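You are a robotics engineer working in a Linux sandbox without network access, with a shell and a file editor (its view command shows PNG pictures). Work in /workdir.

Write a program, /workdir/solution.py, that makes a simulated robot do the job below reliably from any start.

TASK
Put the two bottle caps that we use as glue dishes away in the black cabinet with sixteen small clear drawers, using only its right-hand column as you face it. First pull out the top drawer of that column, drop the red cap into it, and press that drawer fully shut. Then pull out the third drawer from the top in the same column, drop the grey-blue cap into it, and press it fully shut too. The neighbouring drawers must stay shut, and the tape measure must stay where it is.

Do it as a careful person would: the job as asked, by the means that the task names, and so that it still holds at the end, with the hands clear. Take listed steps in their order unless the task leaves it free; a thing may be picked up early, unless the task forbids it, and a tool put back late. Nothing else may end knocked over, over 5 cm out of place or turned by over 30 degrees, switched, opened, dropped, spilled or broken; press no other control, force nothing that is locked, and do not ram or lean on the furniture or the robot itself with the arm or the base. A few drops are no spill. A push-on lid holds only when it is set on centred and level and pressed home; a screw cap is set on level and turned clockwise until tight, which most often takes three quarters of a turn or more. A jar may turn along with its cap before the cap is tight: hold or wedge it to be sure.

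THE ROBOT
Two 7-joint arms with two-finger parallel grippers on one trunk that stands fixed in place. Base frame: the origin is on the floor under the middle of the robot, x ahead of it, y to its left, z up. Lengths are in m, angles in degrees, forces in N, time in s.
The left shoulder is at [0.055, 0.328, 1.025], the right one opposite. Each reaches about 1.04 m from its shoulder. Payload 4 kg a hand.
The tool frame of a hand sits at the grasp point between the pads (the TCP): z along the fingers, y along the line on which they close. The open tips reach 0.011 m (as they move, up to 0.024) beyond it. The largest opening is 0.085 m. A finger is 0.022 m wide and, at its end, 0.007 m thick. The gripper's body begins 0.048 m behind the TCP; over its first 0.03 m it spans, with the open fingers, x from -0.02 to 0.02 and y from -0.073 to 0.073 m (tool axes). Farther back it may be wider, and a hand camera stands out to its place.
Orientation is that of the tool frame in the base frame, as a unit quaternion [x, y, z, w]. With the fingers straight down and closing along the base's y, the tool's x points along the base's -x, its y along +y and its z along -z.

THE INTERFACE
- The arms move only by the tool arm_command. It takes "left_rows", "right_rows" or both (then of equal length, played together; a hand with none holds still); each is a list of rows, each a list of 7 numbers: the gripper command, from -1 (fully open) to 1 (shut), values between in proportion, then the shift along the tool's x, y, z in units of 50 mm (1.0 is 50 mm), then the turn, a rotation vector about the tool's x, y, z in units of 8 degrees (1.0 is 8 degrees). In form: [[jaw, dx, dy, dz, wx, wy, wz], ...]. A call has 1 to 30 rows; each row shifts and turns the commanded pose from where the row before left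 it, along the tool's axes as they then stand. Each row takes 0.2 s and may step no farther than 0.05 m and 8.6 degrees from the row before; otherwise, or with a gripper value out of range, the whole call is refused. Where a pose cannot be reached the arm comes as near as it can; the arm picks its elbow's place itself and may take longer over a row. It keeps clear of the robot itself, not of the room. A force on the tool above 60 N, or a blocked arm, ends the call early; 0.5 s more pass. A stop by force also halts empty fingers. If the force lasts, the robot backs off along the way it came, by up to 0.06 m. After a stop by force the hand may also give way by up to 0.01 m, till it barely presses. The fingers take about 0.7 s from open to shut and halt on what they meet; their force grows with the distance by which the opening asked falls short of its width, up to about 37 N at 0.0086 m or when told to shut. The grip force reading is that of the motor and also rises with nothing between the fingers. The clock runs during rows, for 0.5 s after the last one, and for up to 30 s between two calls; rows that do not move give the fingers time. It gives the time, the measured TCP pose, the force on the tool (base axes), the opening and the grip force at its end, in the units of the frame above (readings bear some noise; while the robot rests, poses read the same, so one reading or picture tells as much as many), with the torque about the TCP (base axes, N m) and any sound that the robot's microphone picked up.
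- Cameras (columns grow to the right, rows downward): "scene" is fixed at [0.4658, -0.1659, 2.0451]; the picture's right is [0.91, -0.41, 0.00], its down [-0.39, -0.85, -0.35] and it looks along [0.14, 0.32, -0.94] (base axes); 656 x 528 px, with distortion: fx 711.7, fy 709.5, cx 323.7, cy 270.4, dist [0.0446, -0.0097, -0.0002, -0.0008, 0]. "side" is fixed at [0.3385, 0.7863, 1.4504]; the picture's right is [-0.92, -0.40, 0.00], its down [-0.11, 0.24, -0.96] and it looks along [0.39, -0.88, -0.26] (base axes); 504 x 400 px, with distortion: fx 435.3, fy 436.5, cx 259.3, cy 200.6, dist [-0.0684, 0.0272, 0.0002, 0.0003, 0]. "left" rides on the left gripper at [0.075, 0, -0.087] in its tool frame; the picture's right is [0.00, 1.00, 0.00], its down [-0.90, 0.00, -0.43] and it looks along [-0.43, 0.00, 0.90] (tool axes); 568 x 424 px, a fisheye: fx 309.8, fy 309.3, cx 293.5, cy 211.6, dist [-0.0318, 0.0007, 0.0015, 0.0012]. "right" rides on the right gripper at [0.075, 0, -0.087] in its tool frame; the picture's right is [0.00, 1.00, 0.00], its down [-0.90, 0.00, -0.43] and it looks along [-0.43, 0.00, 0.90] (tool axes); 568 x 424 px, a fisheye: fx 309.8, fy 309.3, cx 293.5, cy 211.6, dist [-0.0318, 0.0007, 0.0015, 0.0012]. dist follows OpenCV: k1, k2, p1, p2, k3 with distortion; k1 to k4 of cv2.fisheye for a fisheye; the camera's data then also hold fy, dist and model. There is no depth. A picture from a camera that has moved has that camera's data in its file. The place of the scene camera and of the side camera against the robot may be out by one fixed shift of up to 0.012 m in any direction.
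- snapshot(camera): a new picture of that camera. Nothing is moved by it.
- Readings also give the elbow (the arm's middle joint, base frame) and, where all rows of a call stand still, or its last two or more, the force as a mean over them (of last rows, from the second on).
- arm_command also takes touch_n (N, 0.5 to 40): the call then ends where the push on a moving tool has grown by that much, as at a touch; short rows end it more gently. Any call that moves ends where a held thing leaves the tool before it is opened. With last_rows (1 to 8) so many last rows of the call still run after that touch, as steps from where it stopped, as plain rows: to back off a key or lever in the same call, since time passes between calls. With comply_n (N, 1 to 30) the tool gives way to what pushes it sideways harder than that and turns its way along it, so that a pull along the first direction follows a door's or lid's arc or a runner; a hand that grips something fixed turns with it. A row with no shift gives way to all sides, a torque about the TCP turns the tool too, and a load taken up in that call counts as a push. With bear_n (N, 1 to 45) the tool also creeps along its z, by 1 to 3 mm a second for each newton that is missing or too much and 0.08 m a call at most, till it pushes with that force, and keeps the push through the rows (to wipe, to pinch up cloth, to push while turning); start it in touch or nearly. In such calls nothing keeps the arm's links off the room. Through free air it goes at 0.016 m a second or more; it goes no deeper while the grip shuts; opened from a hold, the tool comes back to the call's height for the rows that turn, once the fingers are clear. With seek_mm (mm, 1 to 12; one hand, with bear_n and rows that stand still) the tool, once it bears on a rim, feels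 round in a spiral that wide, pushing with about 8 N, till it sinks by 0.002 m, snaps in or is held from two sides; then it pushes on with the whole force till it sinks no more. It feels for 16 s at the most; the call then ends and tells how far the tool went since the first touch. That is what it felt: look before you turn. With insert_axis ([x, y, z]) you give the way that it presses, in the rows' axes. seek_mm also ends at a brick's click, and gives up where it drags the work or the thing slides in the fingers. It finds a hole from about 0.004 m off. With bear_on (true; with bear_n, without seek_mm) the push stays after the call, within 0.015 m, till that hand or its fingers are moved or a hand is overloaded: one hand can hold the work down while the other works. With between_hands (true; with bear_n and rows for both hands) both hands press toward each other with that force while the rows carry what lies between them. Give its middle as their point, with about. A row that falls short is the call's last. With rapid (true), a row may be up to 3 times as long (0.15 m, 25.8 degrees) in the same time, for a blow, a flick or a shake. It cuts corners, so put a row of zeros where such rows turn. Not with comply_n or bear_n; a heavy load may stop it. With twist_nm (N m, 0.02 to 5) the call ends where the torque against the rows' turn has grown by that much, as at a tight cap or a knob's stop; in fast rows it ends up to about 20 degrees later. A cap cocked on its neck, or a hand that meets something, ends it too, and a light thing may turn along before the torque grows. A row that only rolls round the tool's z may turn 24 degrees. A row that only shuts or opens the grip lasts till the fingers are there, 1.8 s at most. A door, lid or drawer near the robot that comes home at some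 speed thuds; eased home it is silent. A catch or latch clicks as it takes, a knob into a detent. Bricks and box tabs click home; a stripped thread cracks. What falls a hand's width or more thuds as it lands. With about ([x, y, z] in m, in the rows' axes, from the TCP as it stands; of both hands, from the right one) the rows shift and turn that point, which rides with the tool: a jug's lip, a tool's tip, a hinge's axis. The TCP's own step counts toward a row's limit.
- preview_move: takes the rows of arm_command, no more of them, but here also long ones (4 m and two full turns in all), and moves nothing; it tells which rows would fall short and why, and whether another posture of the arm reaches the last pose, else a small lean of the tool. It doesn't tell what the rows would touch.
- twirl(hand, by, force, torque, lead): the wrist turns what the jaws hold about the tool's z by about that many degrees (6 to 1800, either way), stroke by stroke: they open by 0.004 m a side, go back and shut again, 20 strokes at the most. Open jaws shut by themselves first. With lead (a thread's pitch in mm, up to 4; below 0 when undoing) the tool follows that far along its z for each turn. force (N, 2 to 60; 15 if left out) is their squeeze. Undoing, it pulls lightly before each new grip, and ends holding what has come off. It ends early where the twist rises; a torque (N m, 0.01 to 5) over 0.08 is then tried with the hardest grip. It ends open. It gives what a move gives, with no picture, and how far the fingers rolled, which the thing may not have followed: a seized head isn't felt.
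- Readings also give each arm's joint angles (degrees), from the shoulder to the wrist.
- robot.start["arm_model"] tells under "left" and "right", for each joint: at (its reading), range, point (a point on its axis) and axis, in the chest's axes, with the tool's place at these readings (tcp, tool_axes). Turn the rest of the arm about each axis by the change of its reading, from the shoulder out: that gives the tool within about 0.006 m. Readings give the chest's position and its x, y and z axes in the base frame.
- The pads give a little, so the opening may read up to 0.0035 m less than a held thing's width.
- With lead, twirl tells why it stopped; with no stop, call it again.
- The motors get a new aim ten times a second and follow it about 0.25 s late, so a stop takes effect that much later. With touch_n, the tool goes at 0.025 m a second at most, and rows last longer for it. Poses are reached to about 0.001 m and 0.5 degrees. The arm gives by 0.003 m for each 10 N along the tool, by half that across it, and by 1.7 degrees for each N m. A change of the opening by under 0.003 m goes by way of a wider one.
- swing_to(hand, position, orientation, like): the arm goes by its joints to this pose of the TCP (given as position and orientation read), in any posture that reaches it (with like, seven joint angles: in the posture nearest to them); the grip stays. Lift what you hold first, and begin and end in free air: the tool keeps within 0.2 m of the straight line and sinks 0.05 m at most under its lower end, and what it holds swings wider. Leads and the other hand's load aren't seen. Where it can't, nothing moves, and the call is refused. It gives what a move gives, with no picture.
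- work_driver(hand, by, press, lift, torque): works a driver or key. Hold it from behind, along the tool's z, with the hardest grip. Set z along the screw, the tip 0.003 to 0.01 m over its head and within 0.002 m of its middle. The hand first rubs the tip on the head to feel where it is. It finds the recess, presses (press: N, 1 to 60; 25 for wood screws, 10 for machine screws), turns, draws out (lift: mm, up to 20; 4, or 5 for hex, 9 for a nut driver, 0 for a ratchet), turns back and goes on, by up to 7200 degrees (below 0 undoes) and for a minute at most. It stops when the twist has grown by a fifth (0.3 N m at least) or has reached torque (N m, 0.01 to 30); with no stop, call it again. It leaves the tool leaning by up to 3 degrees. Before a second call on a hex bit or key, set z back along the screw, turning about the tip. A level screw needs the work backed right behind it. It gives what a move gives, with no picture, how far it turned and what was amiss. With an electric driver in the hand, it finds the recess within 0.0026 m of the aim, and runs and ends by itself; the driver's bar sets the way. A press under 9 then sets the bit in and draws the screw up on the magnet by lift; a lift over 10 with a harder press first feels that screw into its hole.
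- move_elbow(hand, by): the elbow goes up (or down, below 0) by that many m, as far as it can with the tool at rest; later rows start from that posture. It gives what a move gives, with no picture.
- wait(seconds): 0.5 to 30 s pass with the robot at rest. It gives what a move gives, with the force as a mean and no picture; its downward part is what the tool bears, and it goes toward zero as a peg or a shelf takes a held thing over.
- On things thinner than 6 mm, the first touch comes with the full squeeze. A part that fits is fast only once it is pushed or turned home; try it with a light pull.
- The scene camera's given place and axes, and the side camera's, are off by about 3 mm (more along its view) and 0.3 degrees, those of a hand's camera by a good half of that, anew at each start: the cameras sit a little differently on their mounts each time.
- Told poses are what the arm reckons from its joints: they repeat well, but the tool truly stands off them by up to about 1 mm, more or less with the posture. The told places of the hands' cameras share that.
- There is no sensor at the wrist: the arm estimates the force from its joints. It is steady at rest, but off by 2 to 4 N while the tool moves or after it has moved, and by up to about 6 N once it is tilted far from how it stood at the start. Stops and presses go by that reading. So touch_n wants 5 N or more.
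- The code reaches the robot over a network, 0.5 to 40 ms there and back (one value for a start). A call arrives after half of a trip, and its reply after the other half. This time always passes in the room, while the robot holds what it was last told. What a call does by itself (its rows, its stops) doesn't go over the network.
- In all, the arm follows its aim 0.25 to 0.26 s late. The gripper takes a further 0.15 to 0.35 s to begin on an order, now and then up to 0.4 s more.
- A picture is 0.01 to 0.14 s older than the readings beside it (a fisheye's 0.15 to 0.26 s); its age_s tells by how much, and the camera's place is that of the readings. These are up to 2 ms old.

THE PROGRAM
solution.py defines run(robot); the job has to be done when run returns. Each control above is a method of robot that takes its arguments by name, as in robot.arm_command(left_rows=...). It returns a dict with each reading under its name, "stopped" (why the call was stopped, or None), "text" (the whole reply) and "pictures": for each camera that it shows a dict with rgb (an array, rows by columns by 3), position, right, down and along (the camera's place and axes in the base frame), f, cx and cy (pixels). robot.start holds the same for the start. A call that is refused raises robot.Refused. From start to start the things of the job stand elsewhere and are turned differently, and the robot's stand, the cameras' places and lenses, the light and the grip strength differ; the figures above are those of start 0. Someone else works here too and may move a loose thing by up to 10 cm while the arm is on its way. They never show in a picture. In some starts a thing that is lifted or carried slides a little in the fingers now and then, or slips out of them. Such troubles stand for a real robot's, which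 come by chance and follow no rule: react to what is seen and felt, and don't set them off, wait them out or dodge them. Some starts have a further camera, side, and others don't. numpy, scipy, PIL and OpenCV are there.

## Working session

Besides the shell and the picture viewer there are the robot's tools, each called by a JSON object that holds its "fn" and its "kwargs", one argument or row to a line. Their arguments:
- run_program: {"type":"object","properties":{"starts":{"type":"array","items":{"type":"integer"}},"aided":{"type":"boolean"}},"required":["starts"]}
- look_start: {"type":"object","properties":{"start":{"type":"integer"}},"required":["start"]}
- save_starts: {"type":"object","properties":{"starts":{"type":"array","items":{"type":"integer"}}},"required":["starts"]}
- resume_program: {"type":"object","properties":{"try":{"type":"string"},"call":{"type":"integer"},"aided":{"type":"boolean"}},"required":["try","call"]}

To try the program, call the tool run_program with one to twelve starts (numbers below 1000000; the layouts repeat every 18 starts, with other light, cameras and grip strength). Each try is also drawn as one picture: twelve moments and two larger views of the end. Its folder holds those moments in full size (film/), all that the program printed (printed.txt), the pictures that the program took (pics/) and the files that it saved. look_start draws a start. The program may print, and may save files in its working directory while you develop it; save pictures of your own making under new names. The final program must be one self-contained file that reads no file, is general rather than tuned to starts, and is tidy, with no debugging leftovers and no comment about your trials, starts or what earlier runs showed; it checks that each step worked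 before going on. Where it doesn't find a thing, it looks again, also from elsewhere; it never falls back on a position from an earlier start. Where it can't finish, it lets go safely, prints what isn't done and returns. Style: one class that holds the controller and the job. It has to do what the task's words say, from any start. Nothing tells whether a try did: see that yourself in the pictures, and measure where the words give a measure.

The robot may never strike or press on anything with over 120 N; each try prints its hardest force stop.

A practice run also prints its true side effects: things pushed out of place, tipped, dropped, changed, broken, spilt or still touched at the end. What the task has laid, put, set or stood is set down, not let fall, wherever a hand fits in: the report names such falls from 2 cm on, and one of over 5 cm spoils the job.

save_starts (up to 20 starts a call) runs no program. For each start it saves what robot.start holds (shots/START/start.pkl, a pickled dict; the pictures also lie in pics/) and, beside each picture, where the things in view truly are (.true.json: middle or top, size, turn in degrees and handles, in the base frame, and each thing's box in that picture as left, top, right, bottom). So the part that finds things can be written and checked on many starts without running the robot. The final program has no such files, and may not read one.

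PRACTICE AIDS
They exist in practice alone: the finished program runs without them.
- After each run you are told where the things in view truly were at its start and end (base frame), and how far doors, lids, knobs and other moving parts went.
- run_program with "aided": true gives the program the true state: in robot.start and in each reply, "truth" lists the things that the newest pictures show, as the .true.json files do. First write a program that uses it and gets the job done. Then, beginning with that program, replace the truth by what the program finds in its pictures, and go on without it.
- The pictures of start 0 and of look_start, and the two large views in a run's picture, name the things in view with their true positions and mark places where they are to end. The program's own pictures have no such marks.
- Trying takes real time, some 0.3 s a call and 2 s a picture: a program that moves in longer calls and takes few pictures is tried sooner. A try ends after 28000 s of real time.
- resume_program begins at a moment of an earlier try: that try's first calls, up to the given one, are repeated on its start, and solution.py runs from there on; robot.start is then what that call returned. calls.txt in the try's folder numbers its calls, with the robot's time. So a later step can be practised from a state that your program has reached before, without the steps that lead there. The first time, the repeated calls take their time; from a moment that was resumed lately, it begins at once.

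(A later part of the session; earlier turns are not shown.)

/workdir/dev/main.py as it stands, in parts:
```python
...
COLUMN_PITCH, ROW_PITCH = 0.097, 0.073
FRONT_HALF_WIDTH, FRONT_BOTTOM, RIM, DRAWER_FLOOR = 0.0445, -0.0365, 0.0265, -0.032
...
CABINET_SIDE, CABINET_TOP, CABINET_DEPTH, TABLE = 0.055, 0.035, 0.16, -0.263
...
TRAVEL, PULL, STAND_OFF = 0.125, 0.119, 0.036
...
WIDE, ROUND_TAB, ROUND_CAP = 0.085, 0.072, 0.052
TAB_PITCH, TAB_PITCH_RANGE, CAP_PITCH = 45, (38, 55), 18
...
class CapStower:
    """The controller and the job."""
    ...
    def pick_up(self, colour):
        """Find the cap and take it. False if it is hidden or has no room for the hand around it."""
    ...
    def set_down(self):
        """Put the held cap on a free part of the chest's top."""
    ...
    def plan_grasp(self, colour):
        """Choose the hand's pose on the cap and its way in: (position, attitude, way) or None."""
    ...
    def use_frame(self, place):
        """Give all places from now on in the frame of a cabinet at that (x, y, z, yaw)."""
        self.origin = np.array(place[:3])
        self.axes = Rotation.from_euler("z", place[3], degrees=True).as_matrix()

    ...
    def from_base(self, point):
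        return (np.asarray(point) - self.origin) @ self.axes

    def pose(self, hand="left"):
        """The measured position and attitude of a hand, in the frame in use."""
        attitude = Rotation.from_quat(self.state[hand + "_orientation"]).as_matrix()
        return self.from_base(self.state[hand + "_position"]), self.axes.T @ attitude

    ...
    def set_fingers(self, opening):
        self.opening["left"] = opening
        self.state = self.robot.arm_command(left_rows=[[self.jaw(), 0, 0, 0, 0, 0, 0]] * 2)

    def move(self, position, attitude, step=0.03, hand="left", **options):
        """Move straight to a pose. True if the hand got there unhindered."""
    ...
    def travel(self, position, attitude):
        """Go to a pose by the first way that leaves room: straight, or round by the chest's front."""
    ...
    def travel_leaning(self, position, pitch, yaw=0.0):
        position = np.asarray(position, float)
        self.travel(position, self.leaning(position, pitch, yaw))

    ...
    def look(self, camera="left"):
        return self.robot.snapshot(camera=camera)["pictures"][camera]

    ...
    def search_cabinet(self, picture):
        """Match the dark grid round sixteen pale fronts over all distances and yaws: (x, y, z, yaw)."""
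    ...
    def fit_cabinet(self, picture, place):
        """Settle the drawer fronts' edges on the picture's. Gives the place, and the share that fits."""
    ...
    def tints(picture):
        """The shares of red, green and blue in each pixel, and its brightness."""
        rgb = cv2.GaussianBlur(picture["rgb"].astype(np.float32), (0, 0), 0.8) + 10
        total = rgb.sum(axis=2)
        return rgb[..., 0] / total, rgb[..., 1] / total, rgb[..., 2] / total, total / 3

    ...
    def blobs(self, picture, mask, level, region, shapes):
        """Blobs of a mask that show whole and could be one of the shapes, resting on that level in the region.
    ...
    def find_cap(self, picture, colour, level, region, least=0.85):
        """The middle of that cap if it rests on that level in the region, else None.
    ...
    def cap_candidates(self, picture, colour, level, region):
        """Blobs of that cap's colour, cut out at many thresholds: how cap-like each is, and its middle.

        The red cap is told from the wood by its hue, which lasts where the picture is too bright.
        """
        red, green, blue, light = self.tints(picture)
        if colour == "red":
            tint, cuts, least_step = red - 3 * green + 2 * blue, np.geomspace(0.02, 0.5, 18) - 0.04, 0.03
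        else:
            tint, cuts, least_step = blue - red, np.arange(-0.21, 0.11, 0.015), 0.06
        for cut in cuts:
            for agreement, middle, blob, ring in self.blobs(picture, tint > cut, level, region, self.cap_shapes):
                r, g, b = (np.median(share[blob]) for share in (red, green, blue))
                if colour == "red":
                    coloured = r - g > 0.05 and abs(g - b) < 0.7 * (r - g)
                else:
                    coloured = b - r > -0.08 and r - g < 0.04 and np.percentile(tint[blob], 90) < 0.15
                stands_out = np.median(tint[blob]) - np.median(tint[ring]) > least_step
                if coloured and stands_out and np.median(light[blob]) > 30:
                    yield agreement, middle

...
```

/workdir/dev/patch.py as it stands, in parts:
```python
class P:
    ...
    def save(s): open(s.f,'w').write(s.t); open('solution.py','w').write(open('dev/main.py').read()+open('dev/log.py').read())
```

View /tmp/v1012.png

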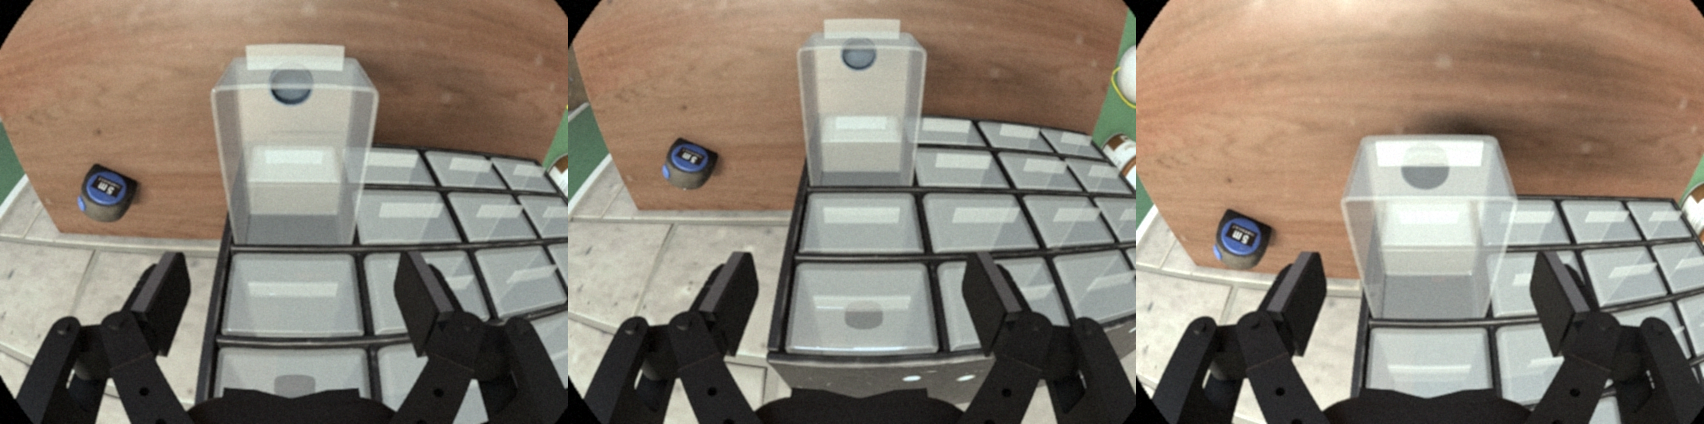

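```bash
cd /workdir && ls runs/014_start1012 runs/014_start1012/pics | head -70 | tr '\n' ' '; cat runs/014_start1012/pics/114_left.json; ls dev; sed -n 70,100p runs/014_start1012/calls.txt | tr '\n' ';'
```

```text
runs/014_start1012: calls.txt film film.png pics printed.txt solution.py  runs/014_start1012/pics: 000_left.json 000_left.png 000_right.json 000_right.png 000_scene.json 000_scene.png 000_side.json 000_side.png 007_left.json 007_left.png 010_left.json 010_left.png 023_left.json 023_left.png 026_left.json 026_left.png 028_left.json 028_left.png 031_left.json 031_left.png 047_left.json 047_left.png 069_left.json 069_left.png 072_left.json 072_left.png 074_left.json 074_left.png 088_left.json 088_left.png 090_left.json 090_left.png 092_left.json 092_left.png 095_left.json 095_left.png 097_left.json 097_left.png 100_left.json 100_left.png 114_left.json 114_left.png 116_left.json 116_left.png 118_left.json 118_left.png 120_left.json 120_left.png 123_left.json 123_left.png 125_left.json 125_left.png 127_left.json 127_left.png 130_left.json 130_left.png 131_scene.json 131_scene.png {"position": [0.5012, 0.0742, 1.1731], "right": [-0.007, 1.0, -0.0045], "down": [0.7219, 0.0083, 0.6919], "along": [0.6919, 0.0017, -0.7219], "f": 309.8, "cx": 293.5, "cy": 211.6, "fy": 309.3, "dist": [-0.0318, 0.0007, 0.0015, 0.0012], "model": "fisheye", "age_s": 0.252}base.py
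cam.py
caperr.py
cover.py
data.py
drop.py
ex1.py
ex2.py
feat.pkl
front.py
lg.sh
log.py
m1.py
m2.py
main.py
main_v1.py
main_v2.py
moves.py
p1.py
patch.py
place.py
sheet.py
show.py
summ.py
t1.py
t2.py
t3.py
t4.py
t5.py
t6.py
t7.py
t8.py
t9.py
70 112.4 s snapshot;71 113.6 s arm_command;72 113.7 s snapshot;73 115.3 s arm_command;74 115.4 s snapshot;75 117.7 s arm_command;76 117.7 s snapshot;77 121.0 s arm_command;78 121.0 s snapshot;79 124.0 s arm_command;80 124.1 s snapshot;81 126.0 s arm_command;82 128.4 s arm_command;83 129.2 s arm_command;84 130.5 s arm_command;85 132.2 s arm_command;86 134.1 s arm_command;87 135.7 s arm_command;88 137.0 s arm_command;89 138.6 s arm_command;90 139.3 s arm_command;91 140.8 s arm_command;92 140.9 s snapshot;93 142.3 s arm_command;94 142.3 s snapshot;95 143.8 s arm_command;96 143.9 s snapshot;97 146.2 s arm_command;98 146.2 s snapshot;99 148.0 s arm_command;100 148.1 s snapshot;
```

```bash
cd /workdir && cat dev/drop.py; cat dev/front.py; cat dev/patch.py; ls runs/*/*seen_in_drawer*.pkl | wc -l
```

```text
class Dropper(Logged):
    """Practice only: lets the cap fall, to try the recovery."""
    def put_away(self, colour, row):
        self.open_drawer(row)
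        rng = np.random.default_rng(int(abs(self.origin[0]) * 1e6))
        for pitch in (18, 45, 70, 85):
            if not self.pick_up(colour):
                self.bring_into_the_open(colour, row); continue
            p = np.array([rng.uniform(-.19, -.15), rng.uniform(-.24, -.16), TABLE + rng.uniform(.16, .28)])
            self.travel(p, self.attitude(pitch, 0)); self.set_fingers(.06); self.holding = False
            self.state = self.robot.wait(seconds=2.0); self.caps.pop(colour, None)
            self.say('DROP', pitch, self.origin + p)
        for _ in range(TRIES):
            if not self.pick_up(colour):
                self.bring_into_the_open(colour, row)
            elif self.deliver(colour, row):
                return self.shut_drawer(row)


def run(robot):
    Dropper(robot).run()


class Front(Logged):
    """Practice only: lets the cap go at the drawer's front and tries views."""
    def lower_and_release(self, middle):
        m = middle + (-0.026, 0.018 if self.open_row else -0.018, 0)
        self.travel_leaning(m + (0, 0, .045), CAP_PITCH)
        self.move(m + (0, 0, .005), self.pose()[1], step=.004, touch_n=6)
        self.set_fingers(0.04); self.holding = False
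        self.move(m + (0, 0, .045), self.pose()[1])
        return True
    def seen_in_drawer(self, colour, row):
        level = -row * ROW_PITCH
        inside = ((-TRAVEL, 0.02), (-FRONT_HALF_WIDTH, FRONT_HALF_WIDTH))
        for x, y, height, yaw in ((-0.078, 0, 0.09, 0), (-0.12, 0, 0.05, 0), (-0.07, 0, 0.15, 0), (-0.07, 0, 0.22, 0), (-0.1, 0.05, 0.10, 60)):
            self.travel_leaning((x, y, level + RIM + height), CAP_PITCH, yaw)
            p = self.look(); c = list(self.cap_candidates(p, colour, level + DRAWER_FLOOR, inside))
            print(colour, x, height, yaw, c and [np.round(v, 3) for v in max(c, key=lambda k: k[0])])
        return True


def run(robot):
    Front(robot).run()
class P:
    def __init__(s,f='dev/main.py'): s.f=f; s.t=open(f).read()
    def rep(s,a,b):
        assert s.t.count(a)==1,(a,s.t.count(a)); s.t=s.t.replace(a,b)
    def between(s,a,b,new):
        assert s.t.count(a)==1,(a,s.t.count(a)); i=s.t.index(a); j=s.t.index(b,i); s.t=s.t[:i]+new+s.t[j:]
    def save(s): open(s.f,'w').write(s.t); open('solution.py','w').write(open('dev/main.py').read()+open('dev/log.py').read())
79
```

```bash
cd /workdir && cat > dev/u1.py <<'EOF'
import sys, json, glob, pickle, numpy as np, cv2
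from PIL import Image
sys.path.insert(0,'dev')
import main as M
from main import *
class R: pass
def mk():
    r=R(); r.start=pickle.load(open(sorted(glob.glob('shots/*/start.pkl'))[0],'rb')); return CapStower(r)
def load(run,n):
    p=json.load(open(f'runs/{run}/pics/{n}.json')); p['rgb']=np.array(Image.open(f'runs/{run}/pics/{n}.png').convert('RGB')); return p
if __name__=='__main__':
    c=mk(); run='014_start1012'
    p=load(run,'007_left'); pl,m=c.fit_cabinet(p,c.search_cabinet(p)); pl,m=c.fit_cabinet(load(run,'010_left'),pl); c.use_frame(pl); print(pl,m)
    inside=((-TRAVEL,0.02),(-FRONT_HALF_WIDTH,FRONT_HALF_WIDTH)); level=-2*ROW_PITCH+DRAWER_FLOOR
    outs=[]
    for n in ('114_left','116_left','118_left'):
        p=load(run,n); red,green,blue,light=c.tints(p); tint=blue-red
        print(n,'eye',c.from_base(p['position']).round(3))
        for cut in np.arange(-0.21,0.11,0.015):
            for a,mid,blob,ring in c.blobs(p,tint>cut,level,inside,c.cap_shapes):
                print('  cut %.3f agree %.2f'%(cut,a),mid.round(3),'step %.3f'%(np.median(tint[blob])-np.median(tint[ring])),'tint %.3f'%np.median(tint[blob]), 'light',np.median(light[blob]).round(),np.median(light[ring]).round())
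        t=np.clip((tint+0.15)/0.3*255,0,255).astype(np.uint8)
        outs.append(cv2.resize(np.vstack([p['rgb'][0:220,190:400],np.dstack([t]*3)[0:220,190:400]]),None,fx=2.2,fy=2.2))
    Image.fromarray(np.hstack(outs)).save('/tmp/t.png')
EOF
python3 dev/u1.py; ls runs/*/*seen_in_drawer*.pkl | cut -d/ -f2 | sort | uniq -c | awk '{printf "%s:%s ",$2,$1}'
```

```text
[0.67530279 0.07247349 1.1422591  0.17964932] 0.973630831643002
114_left eye [-0.174  0.002  0.031]
  cut -0.000 agree 0.68 [-0.101  0.002 -0.172] step 0.023 tint 0.017 light 153.0 208.0
116_left eye [-0.165  0.002  0.089]
  cut -0.000 agree 0.92 [-0.101  0.    -0.172] step 0.051 tint 0.031 light 147.0 201.0
  cut 0.015 agree 0.72 [-0.098  0.    -0.163] step 0.064 tint 0.044 light 137.0 195.0
  cut 0.030 agree 0.59 [-0.098  0.    -0.163] step 0.060 tint 0.045 light 135.0 193.0
118_left eye [-0.216  0.001 -0.009]
004_start0:2 004_start13:2 005_start1:2 005_start14:2 005_start2:2 005_start3:2 005_start5:2 005_start6:2 005_start7:2 005_start8:2 006_start22:2 006_start27:2 006_start28:2 006_start29:2 006_start30:2 006_start33:2 006_start34:4 006_start35:2 009_start114:2 009_start137:2 009_start20:2 010_start121:5 010_start132:4 011_start108:2 011_start121:4 012_start101:10 012_start110:10 
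```

View /tmp/t.png

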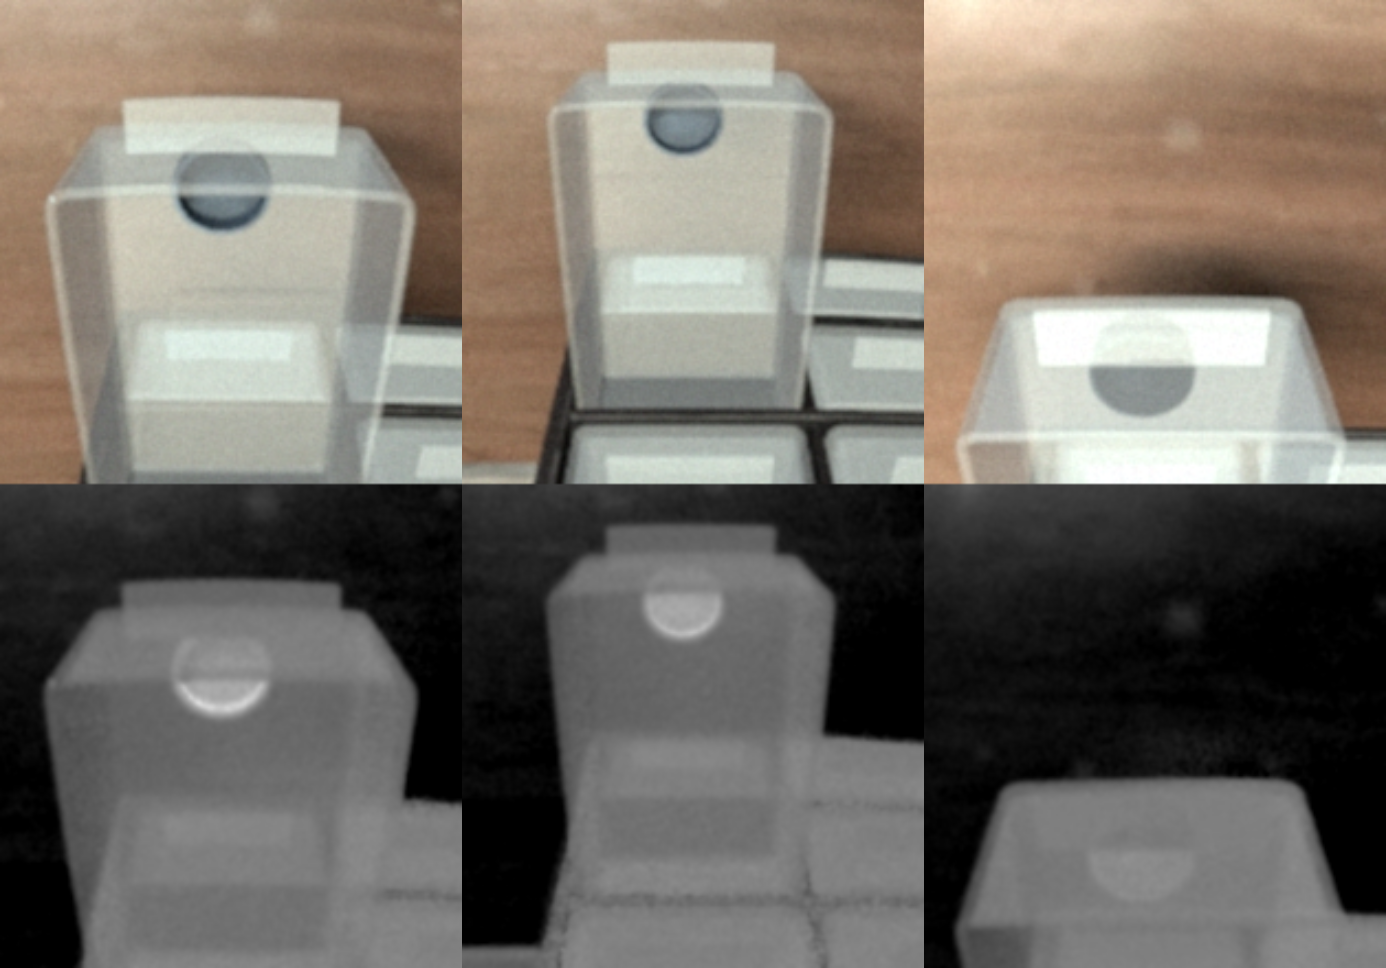

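```bash
cd /workdir && cat > dev/u2.py <<'EOF'
import sys; sys.path.insert(0,'dev')
from u1 import *
from multiprocessing import Pool
inside=((-TRAVEL,0.02),(-FRONT_HALF_WIDTH,FRONT_HALF_WIDTH))
def cands(c,p,colour,level):
    red,green,blue,light=c.tints(p); out=[]
    if colour=='red': tint,cuts=red-3*green+2*blue,np.geomspace(0.02,0.5,18)-0.04
    else: tint,cuts=blue-red,np.arange(-0.21,0.11,0.005)
    for i,cut in enumerate(cuts):
        for a,mid,blob,ring in c.blobs(p,tint>cut,level,inside,c.cap_shapes):
            r,g,b=(np.median(s[blob]) for s in (red,green,blue))
            col=(r-g>0.05 and abs(g-b)<0.7*(r-g)) if colour=='red' else (b-r>-0.08 and r-g<0.04 and np.percentile(tint[blob],90)<0.15)
            out.append(dict(i=i,a=a,mid=mid,col=col,step=np.median(tint[blob])-np.median(tint[ring]),dark=np.median(light[blob])/np.median(light[ring]),rg=r-g))
    return out
def job(f):
    d=pickle.load(open(f,'rb'))
    if d['open_row'] is None or d['pic'].get('model')!='fisheye': return None
    c=C; c.origin,c.axes=d['origin'],d['axes']; row=d['open_row']; colour='red' if row==0 else 'grey-blue'
    return f,colour,cands(c,d['pic'],colour,-row*ROW_PITCH+DRAWER_FLOOR)
C=mk()
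if __name__=='__main__':
    fs=sorted(glob.glob('runs/*/*_seen_in_drawer.pkl')+glob.glob('runs/*/*_views.pkl')+glob.glob('runs/*/*_line_up.pkl'))
    with Pool(8) as P: res=[r for r in P.map(job,fs,chunksize=4) if r]
    pickle.dump(res,open('/tmp/res.pkl','wb')); print(len(res))
    for f,colour,cs in res:
        seen='seen_in' in f
        def best(k): 
            z=[x for x in cs if k(x)]; return max(z,key=lambda x:x['a']) if z else None
        ls=0.03 if colour=='red' else 0.06
        old=best(lambda x:x['col'] and x['step']>ls and (colour=='red' or x['i']%3==0))
        new=best(lambda x:x['col'] and x['step']>0.012)
        fm=lambda x:'-' if x is None else 'a%.2f st%.3f dk%.2f %s'%(x['a'],x['step'],x['dark'],x['mid'][:2].round(3))
        if (seen and (old is None or old['a']<0.85)) or (not seen and new is not None and new['a']>0.62): print(f[5:],colour,'| old',fm(old),'| new',fm(new))
EOF
nproc; time python3 dev/u2.py
```

```text
2
347
006_start34/06_seen_in_drawer.pkl red | old - | new -
006_start34/07_seen_in_drawer.pkl red | old - | new -
009_start114/22_seen_in_drawer.pkl red | old - | new -
009_start114/23_seen_in_drawer.pkl red | old - | new -
010_start121/22_seen_in_drawer.pkl red | old - | new -
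010_start121/23_seen_in_drawer.pkl red | old - | new -
010_start121/32_seen_in_drawer.pkl grey-blue | old - | new a0.55 st0.023 dk1.09 [-0.092  0.002]
010_start121/33_seen_in_drawer.pkl grey-blue | old - | new -
010_start132/24_seen_in_drawer.pkl grey-blue | old - | new -
010_start132/25_seen_in_drawer.pkl grey-blue | old - | new -
011_start121/25_seen_in_drawer.pkl grey-blue | old - | new a0.57 st0.018 dk1.09 [-0.093  0.006]
011_start121/26_seen_in_drawer.pkl grey-blue | old - | new -
011_start121/40_line_up.pkl grey-blue | old - | new a0.64 st0.048 dk3.91 [-0.116  0.016]
012_start101/13_seen_in_drawer.pkl red | old - | new -
012_start101/18_seen_in_drawer.pkl grey-blue | old a0.59 st0.078 dk0.80 [-0.095  0.016] | new a0.86 st0.023 dk0.93 [-0.099  0.017]
012_start101/19_seen_in_drawer.pkl grey-blue | old - | new -
012_start110/07_seen_in_drawer.pkl red | old a0.84 st0.106 dk0.83 [-0.099 -0.021] | new a0.84 st0.106 dk0.83 [-0.099 -0.021]
012_start110/08_seen_in_drawer.pkl red | old a0.79 st0.049 dk0.88 [-0.096 -0.023] | new a0.79 st0.049 dk0.88 [-0.096 -0.023]
012_start110/09_seen_in_drawer.pkl red | old - | new -
012_start110/10_seen_in_drawer.pkl red | old - | new -
012_start110/11_seen_in_drawer.pkl red | old - | new -
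012_start110/16_seen_in_drawer.pkl grey-blue | old - | new a0.92 st0.018 dk0.82 [-0.069  0.013]
real	0m9.799s
user	0m18.850s
sys	0m0.364s
```

```bash
cd /workdir && python3 - <<'EOF'
import pickle,cv2,numpy as np
from PIL import Image
fs="006_start34/06 009_start114/22 010_start121/22 010_start121/32 010_start132/24 011_start121/25 012_start101/13 012_start101/18 012_start101/19 012_start110/09 012_start110/10 012_start110/16".split()
ims=[]
for f in fs:
    a=pickle.load(open(f'runs/{f}_seen_in_drawer.pkl','rb'))['pic']['rgb'][0:270,150:430].copy()
    cv2.putText(a,f,(4,262),0,0.55,(255,255,0),2); ims.append(a)
Image.fromarray(np.vstack([np.hstack(ims[:6]),np.hstack(ims[6:])])).save('/tmp/t.png')
EOF
```

```text
(no output)
```

View /tmp/t.png

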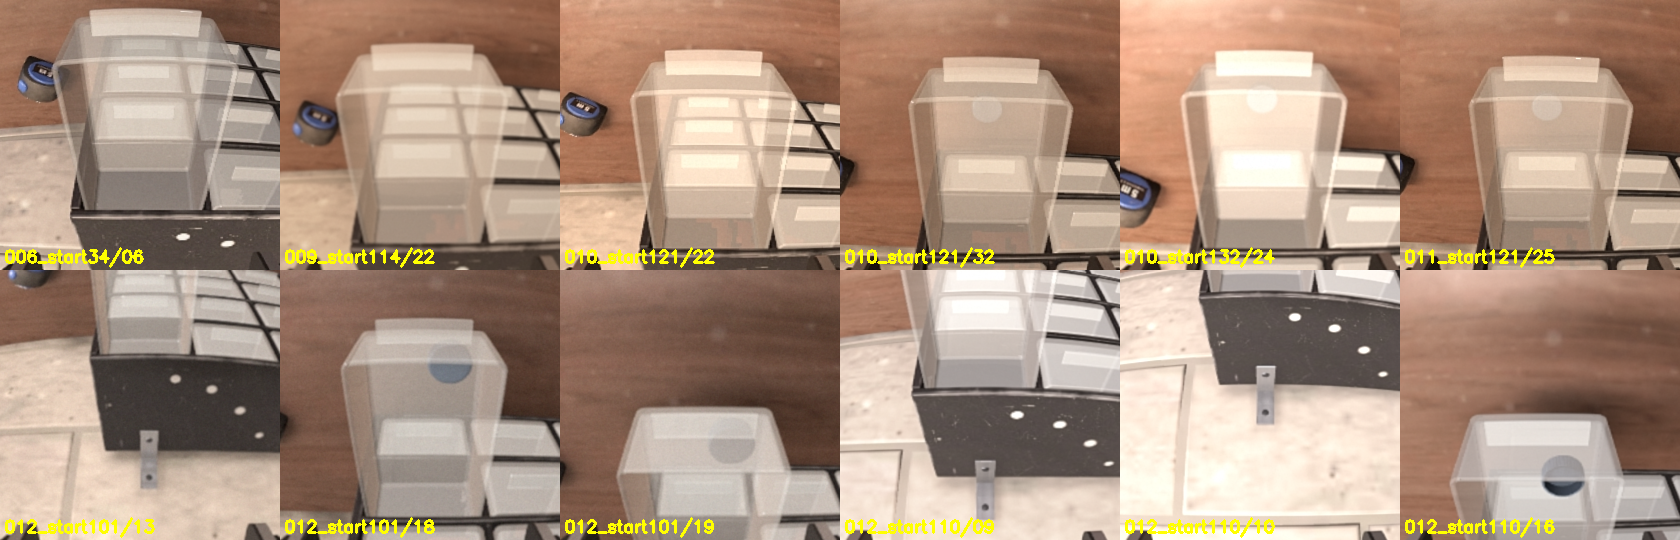

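```bash
cd /workdir && cp dev/main.py dev/main_v3.py && python3 - <<'EOF'
t=open('dev/main.py').read()
def rep(a,b):
    global t
    assert t.count(a)==1,a
    t=t.replace(a,b)
rep('''        The red cap is told from the wood by its hue, which lasts where the picture is too bright.
        """
        red, green, blue, light = self.tints(picture)
''','''        The red cap is told from the wood by its hue, which lasts where the picture is too bright.
        Behind a drawer's milky wall a cap keeps little colour; there it has to be dark as well.
        """
        red, green, blue, light = self.tints(picture)
        in_drawer = level > TABLE
''')
rep('''blue - red, np.arange(-0.21, 0.11, 0.015), 0.06''','''blue - red, np.arange(-0.21, 0.11, 0.005 if in_drawer else 0.015), 0.06''')
rep('''                stands_out = np.median(tint[blob]) - np.median(tint[ring]) > least_step
''','''                step = np.median(tint[blob]) - np.median(tint[ring])
                dark = np.median(light[blob]) < 0.95 * np.median(light[ring])
                stands_out = step > least_step or (in_drawer and dark and step > 0.015)
''')
open('dev/main.py','w').write(t)
EOF
cat > dev/u3.py <<'EOF'
import sys,time; sys.path.insert(0,'dev')
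from u1 import *
inside=((-TRAVEL,0.02),(-FRONT_HALF_WIDTH,FRONT_HALF_WIDTH))
c=mk(); run='014_start1012'
p=load(run,'007_left'); pl,m=c.fit_cabinet(p,c.search_cabinet(p)); pl,m=c.fit_cabinet(load(run,'010_left'),pl); c.use_frame(pl)
for n in ('114_left','116_left','118_left'):
    t=time.time(); print(n,c.find_cap(load(run,n),'grey-blue',-2*ROW_PITCH+DRAWER_FLOOR,inside,least=0.75),round(time.time()-t,2))
pos=neg=0; worst=0
for f in sorted(glob.glob('runs/*/*_seen_in_drawer.pkl')+glob.glob('runs/*/*_views.pkl')+glob.glob('runs/*/*_line_up.pkl')):
    d=pickle.load(open(f,'rb'))
    if d['open_row'] is None or d['pic'].get('model')!='fisheye': continue
    c.origin,c.axes=d['origin'],d['axes']; row=d['open_row']; colour='red' if row==0 else 'grey-blue'
    a=max([x[0] for x in c.cap_candidates(d['pic'],colour,-row*ROW_PITCH+DRAWER_FLOOR,inside)]+[0])
    if 'seen_in' in f:
        pos+=a>0.75
        if a<0.85: print(f[5:],colour,round(a,2))
    else:
        neg+=1; worst=max(worst,a)
print(pos,'found;',neg,'pictures with empty drawer, best false match',worst)
EOF
python3 dev/u3.py; cat dev/place.py
```

```text
114_left [-0.09857491 -0.00037794 -0.172     ] 0.08
116_left [-0.10051916  0.00023839 -0.172     ] 0.09
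118_left None 0.06
006_start34/06_seen_in_drawer.pkl red 0
006_start34/07_seen_in_drawer.pkl red 0
009_start114/22_seen_in_drawer.pkl red 0
009_start114/23_seen_in_drawer.pkl red 0
010_start121/22_seen_in_drawer.pkl red 0
010_start121/23_seen_in_drawer.pkl red 0
010_start121/32_seen_in_drawer.pkl grey-blue 0
010_start121/33_seen_in_drawer.pkl grey-blue 0
010_start132/24_seen_in_drawer.pkl grey-blue 0
010_start132/25_seen_in_drawer.pkl grey-blue 0
011_start121/25_seen_in_drawer.pkl grey-blue 0
011_start121/26_seen_in_drawer.pkl grey-blue 0
012_start101/13_seen_in_drawer.pkl red 0
012_start101/19_seen_in_drawer.pkl grey-blue 0
012_start110/07_seen_in_drawer.pkl red 0.84
012_start110/08_seen_in_drawer.pkl red 0.79
012_start110/09_seen_in_drawer.pkl red 0
012_start110/10_seen_in_drawer.pkl red 0
012_start110/11_seen_in_drawer.pkl red 0
62 found; 268 pictures with empty drawer, best false match 0


class Placer(Logged):
    """Practice only: stands the caps in awkward places and spoils the cabinet's estimate."""
    def measure_cabinet(self):
        super().measure_cabinet(); self.shift_frame((0, -0.008, 0))
    def put_at(self, colour, x, y):
        self.caps[colour] = np.array([x, y, TABLE + .006]); g = self.plan_grasp(colour); self.caps.pop(colour)
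        self.say('PLACE', colour, x, y, g is not None)
        if g is None: return
        p, a, w = g
        self.travel(p - .09 * w, a); self.move(p - .012 * w, a, step=.005, touch_n=6); self.move(p + (0, 0, .0045), a, step=.002, touch_n=6)
        self.set_fingers(ROUND_CAP); self.holding = False; self.move(p - .09 * w, a)
    def put_away(self, colour, row):
        if row == 2:
            self.pick_up(colour); self.put_at(colour, -0.055, 0.0)
        self.open_drawer(row)
        spots = ((-.035, -.10), (-.05, .03), (-.04, -.33), (-.25, -.35)) if row == 0 else ((-.06, -.085), (-.125, -0.01), (-.15, .1))
        for x, y in spots:
            if not self.holding and not self.pick_up(colour):
                self.bring_into_the_open(colour, row); self.pick_up(colour)
            self.put_at(colour, x, y)
        for _ in range(TRIES):
            if not self.holding and not self.pick_up(colour):
                self.bring_into_the_open(colour, row)
            elif self.deliver(colour, row):
                return self.shut_drawer(row)


def run(robot):
    Placer(robot).run()
```

```bash
cd /workdir && cat > dev/front2.py <<'EOF'


class Front2(Logged):
    """Practice only: tries the in-drawer check on a cap under the drawer and on one at its front wall."""
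    def put_at(self, colour, x, y):
        self.caps[colour] = np.array([x, y, TABLE + .006]); g = self.plan_grasp(colour); self.caps.pop(colour)
        if g is None: return self.set_down()
        p, a, w = g
        self.travel(p - .09 * w, a); self.move(p - .012 * w, a, step=.005, touch_n=6); self.move(p + (0, 0, .0045), a, step=.002, touch_n=6)
        self.set_fingers(ROUND_CAP); self.holding = False; self.move(p - .09 * w, a)
    def put_away(self, colour, row):
        self.rng = np.random.default_rng(int(abs(self.origin[0]) * 1e6))
        if row == 2:
            self.pick_up(colour); self.put_at(colour, self.rng.uniform(-.085, -.04), self.rng.uniform(-.02, .02))
        super().put_away(colour, row)
    def lower_and_release(self, middle):
        m = middle + (-0.019, self.rng.uniform(-.016, .016), 0)
        self.travel_leaning(m + (0, 0, .045), CAP_PITCH)
        self.move(m + (0, 0, .003), self.pose()[1], step=.004, touch_n=6)
        self.holding = False; self.set_fingers(0.04)
        self.move(m + (0, 0, .045), self.pose()[1])
    def seen_in_drawer(self, colour, row):
        level = -row * ROW_PITCH; out = []
        inside = ((-TRAVEL, 0.02), (-FRONT_HALF_WIDTH, FRONT_HALF_WIDTH))
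        for x, height in ((-0.078, 0.09), (-0.07, 0.15), (-0.12, 0.05)):
            self.travel_leaning((x, 0, level + RIM + height), CAP_PITCH)
            c = list(self.cap_candidates(self.look(), colour, level + DRAWER_FLOOR, inside))
            out.append(max(c, key=lambda k: k[0]) if c else (0, np.zeros(3)))
        print('check', colour, [round(a, 2) for a, _ in out], max(out, key=lambda k: k[0])[1][:2].round(3))
        return max(a for a, _ in out) > 0.75


def run(robot):
    Front2(robot).run()
EOF
cat dev/main.py dev/log.py dev/front2.py > solution.py && python3 -m py_compile solution.py && echo ok
```

```text
ok
```

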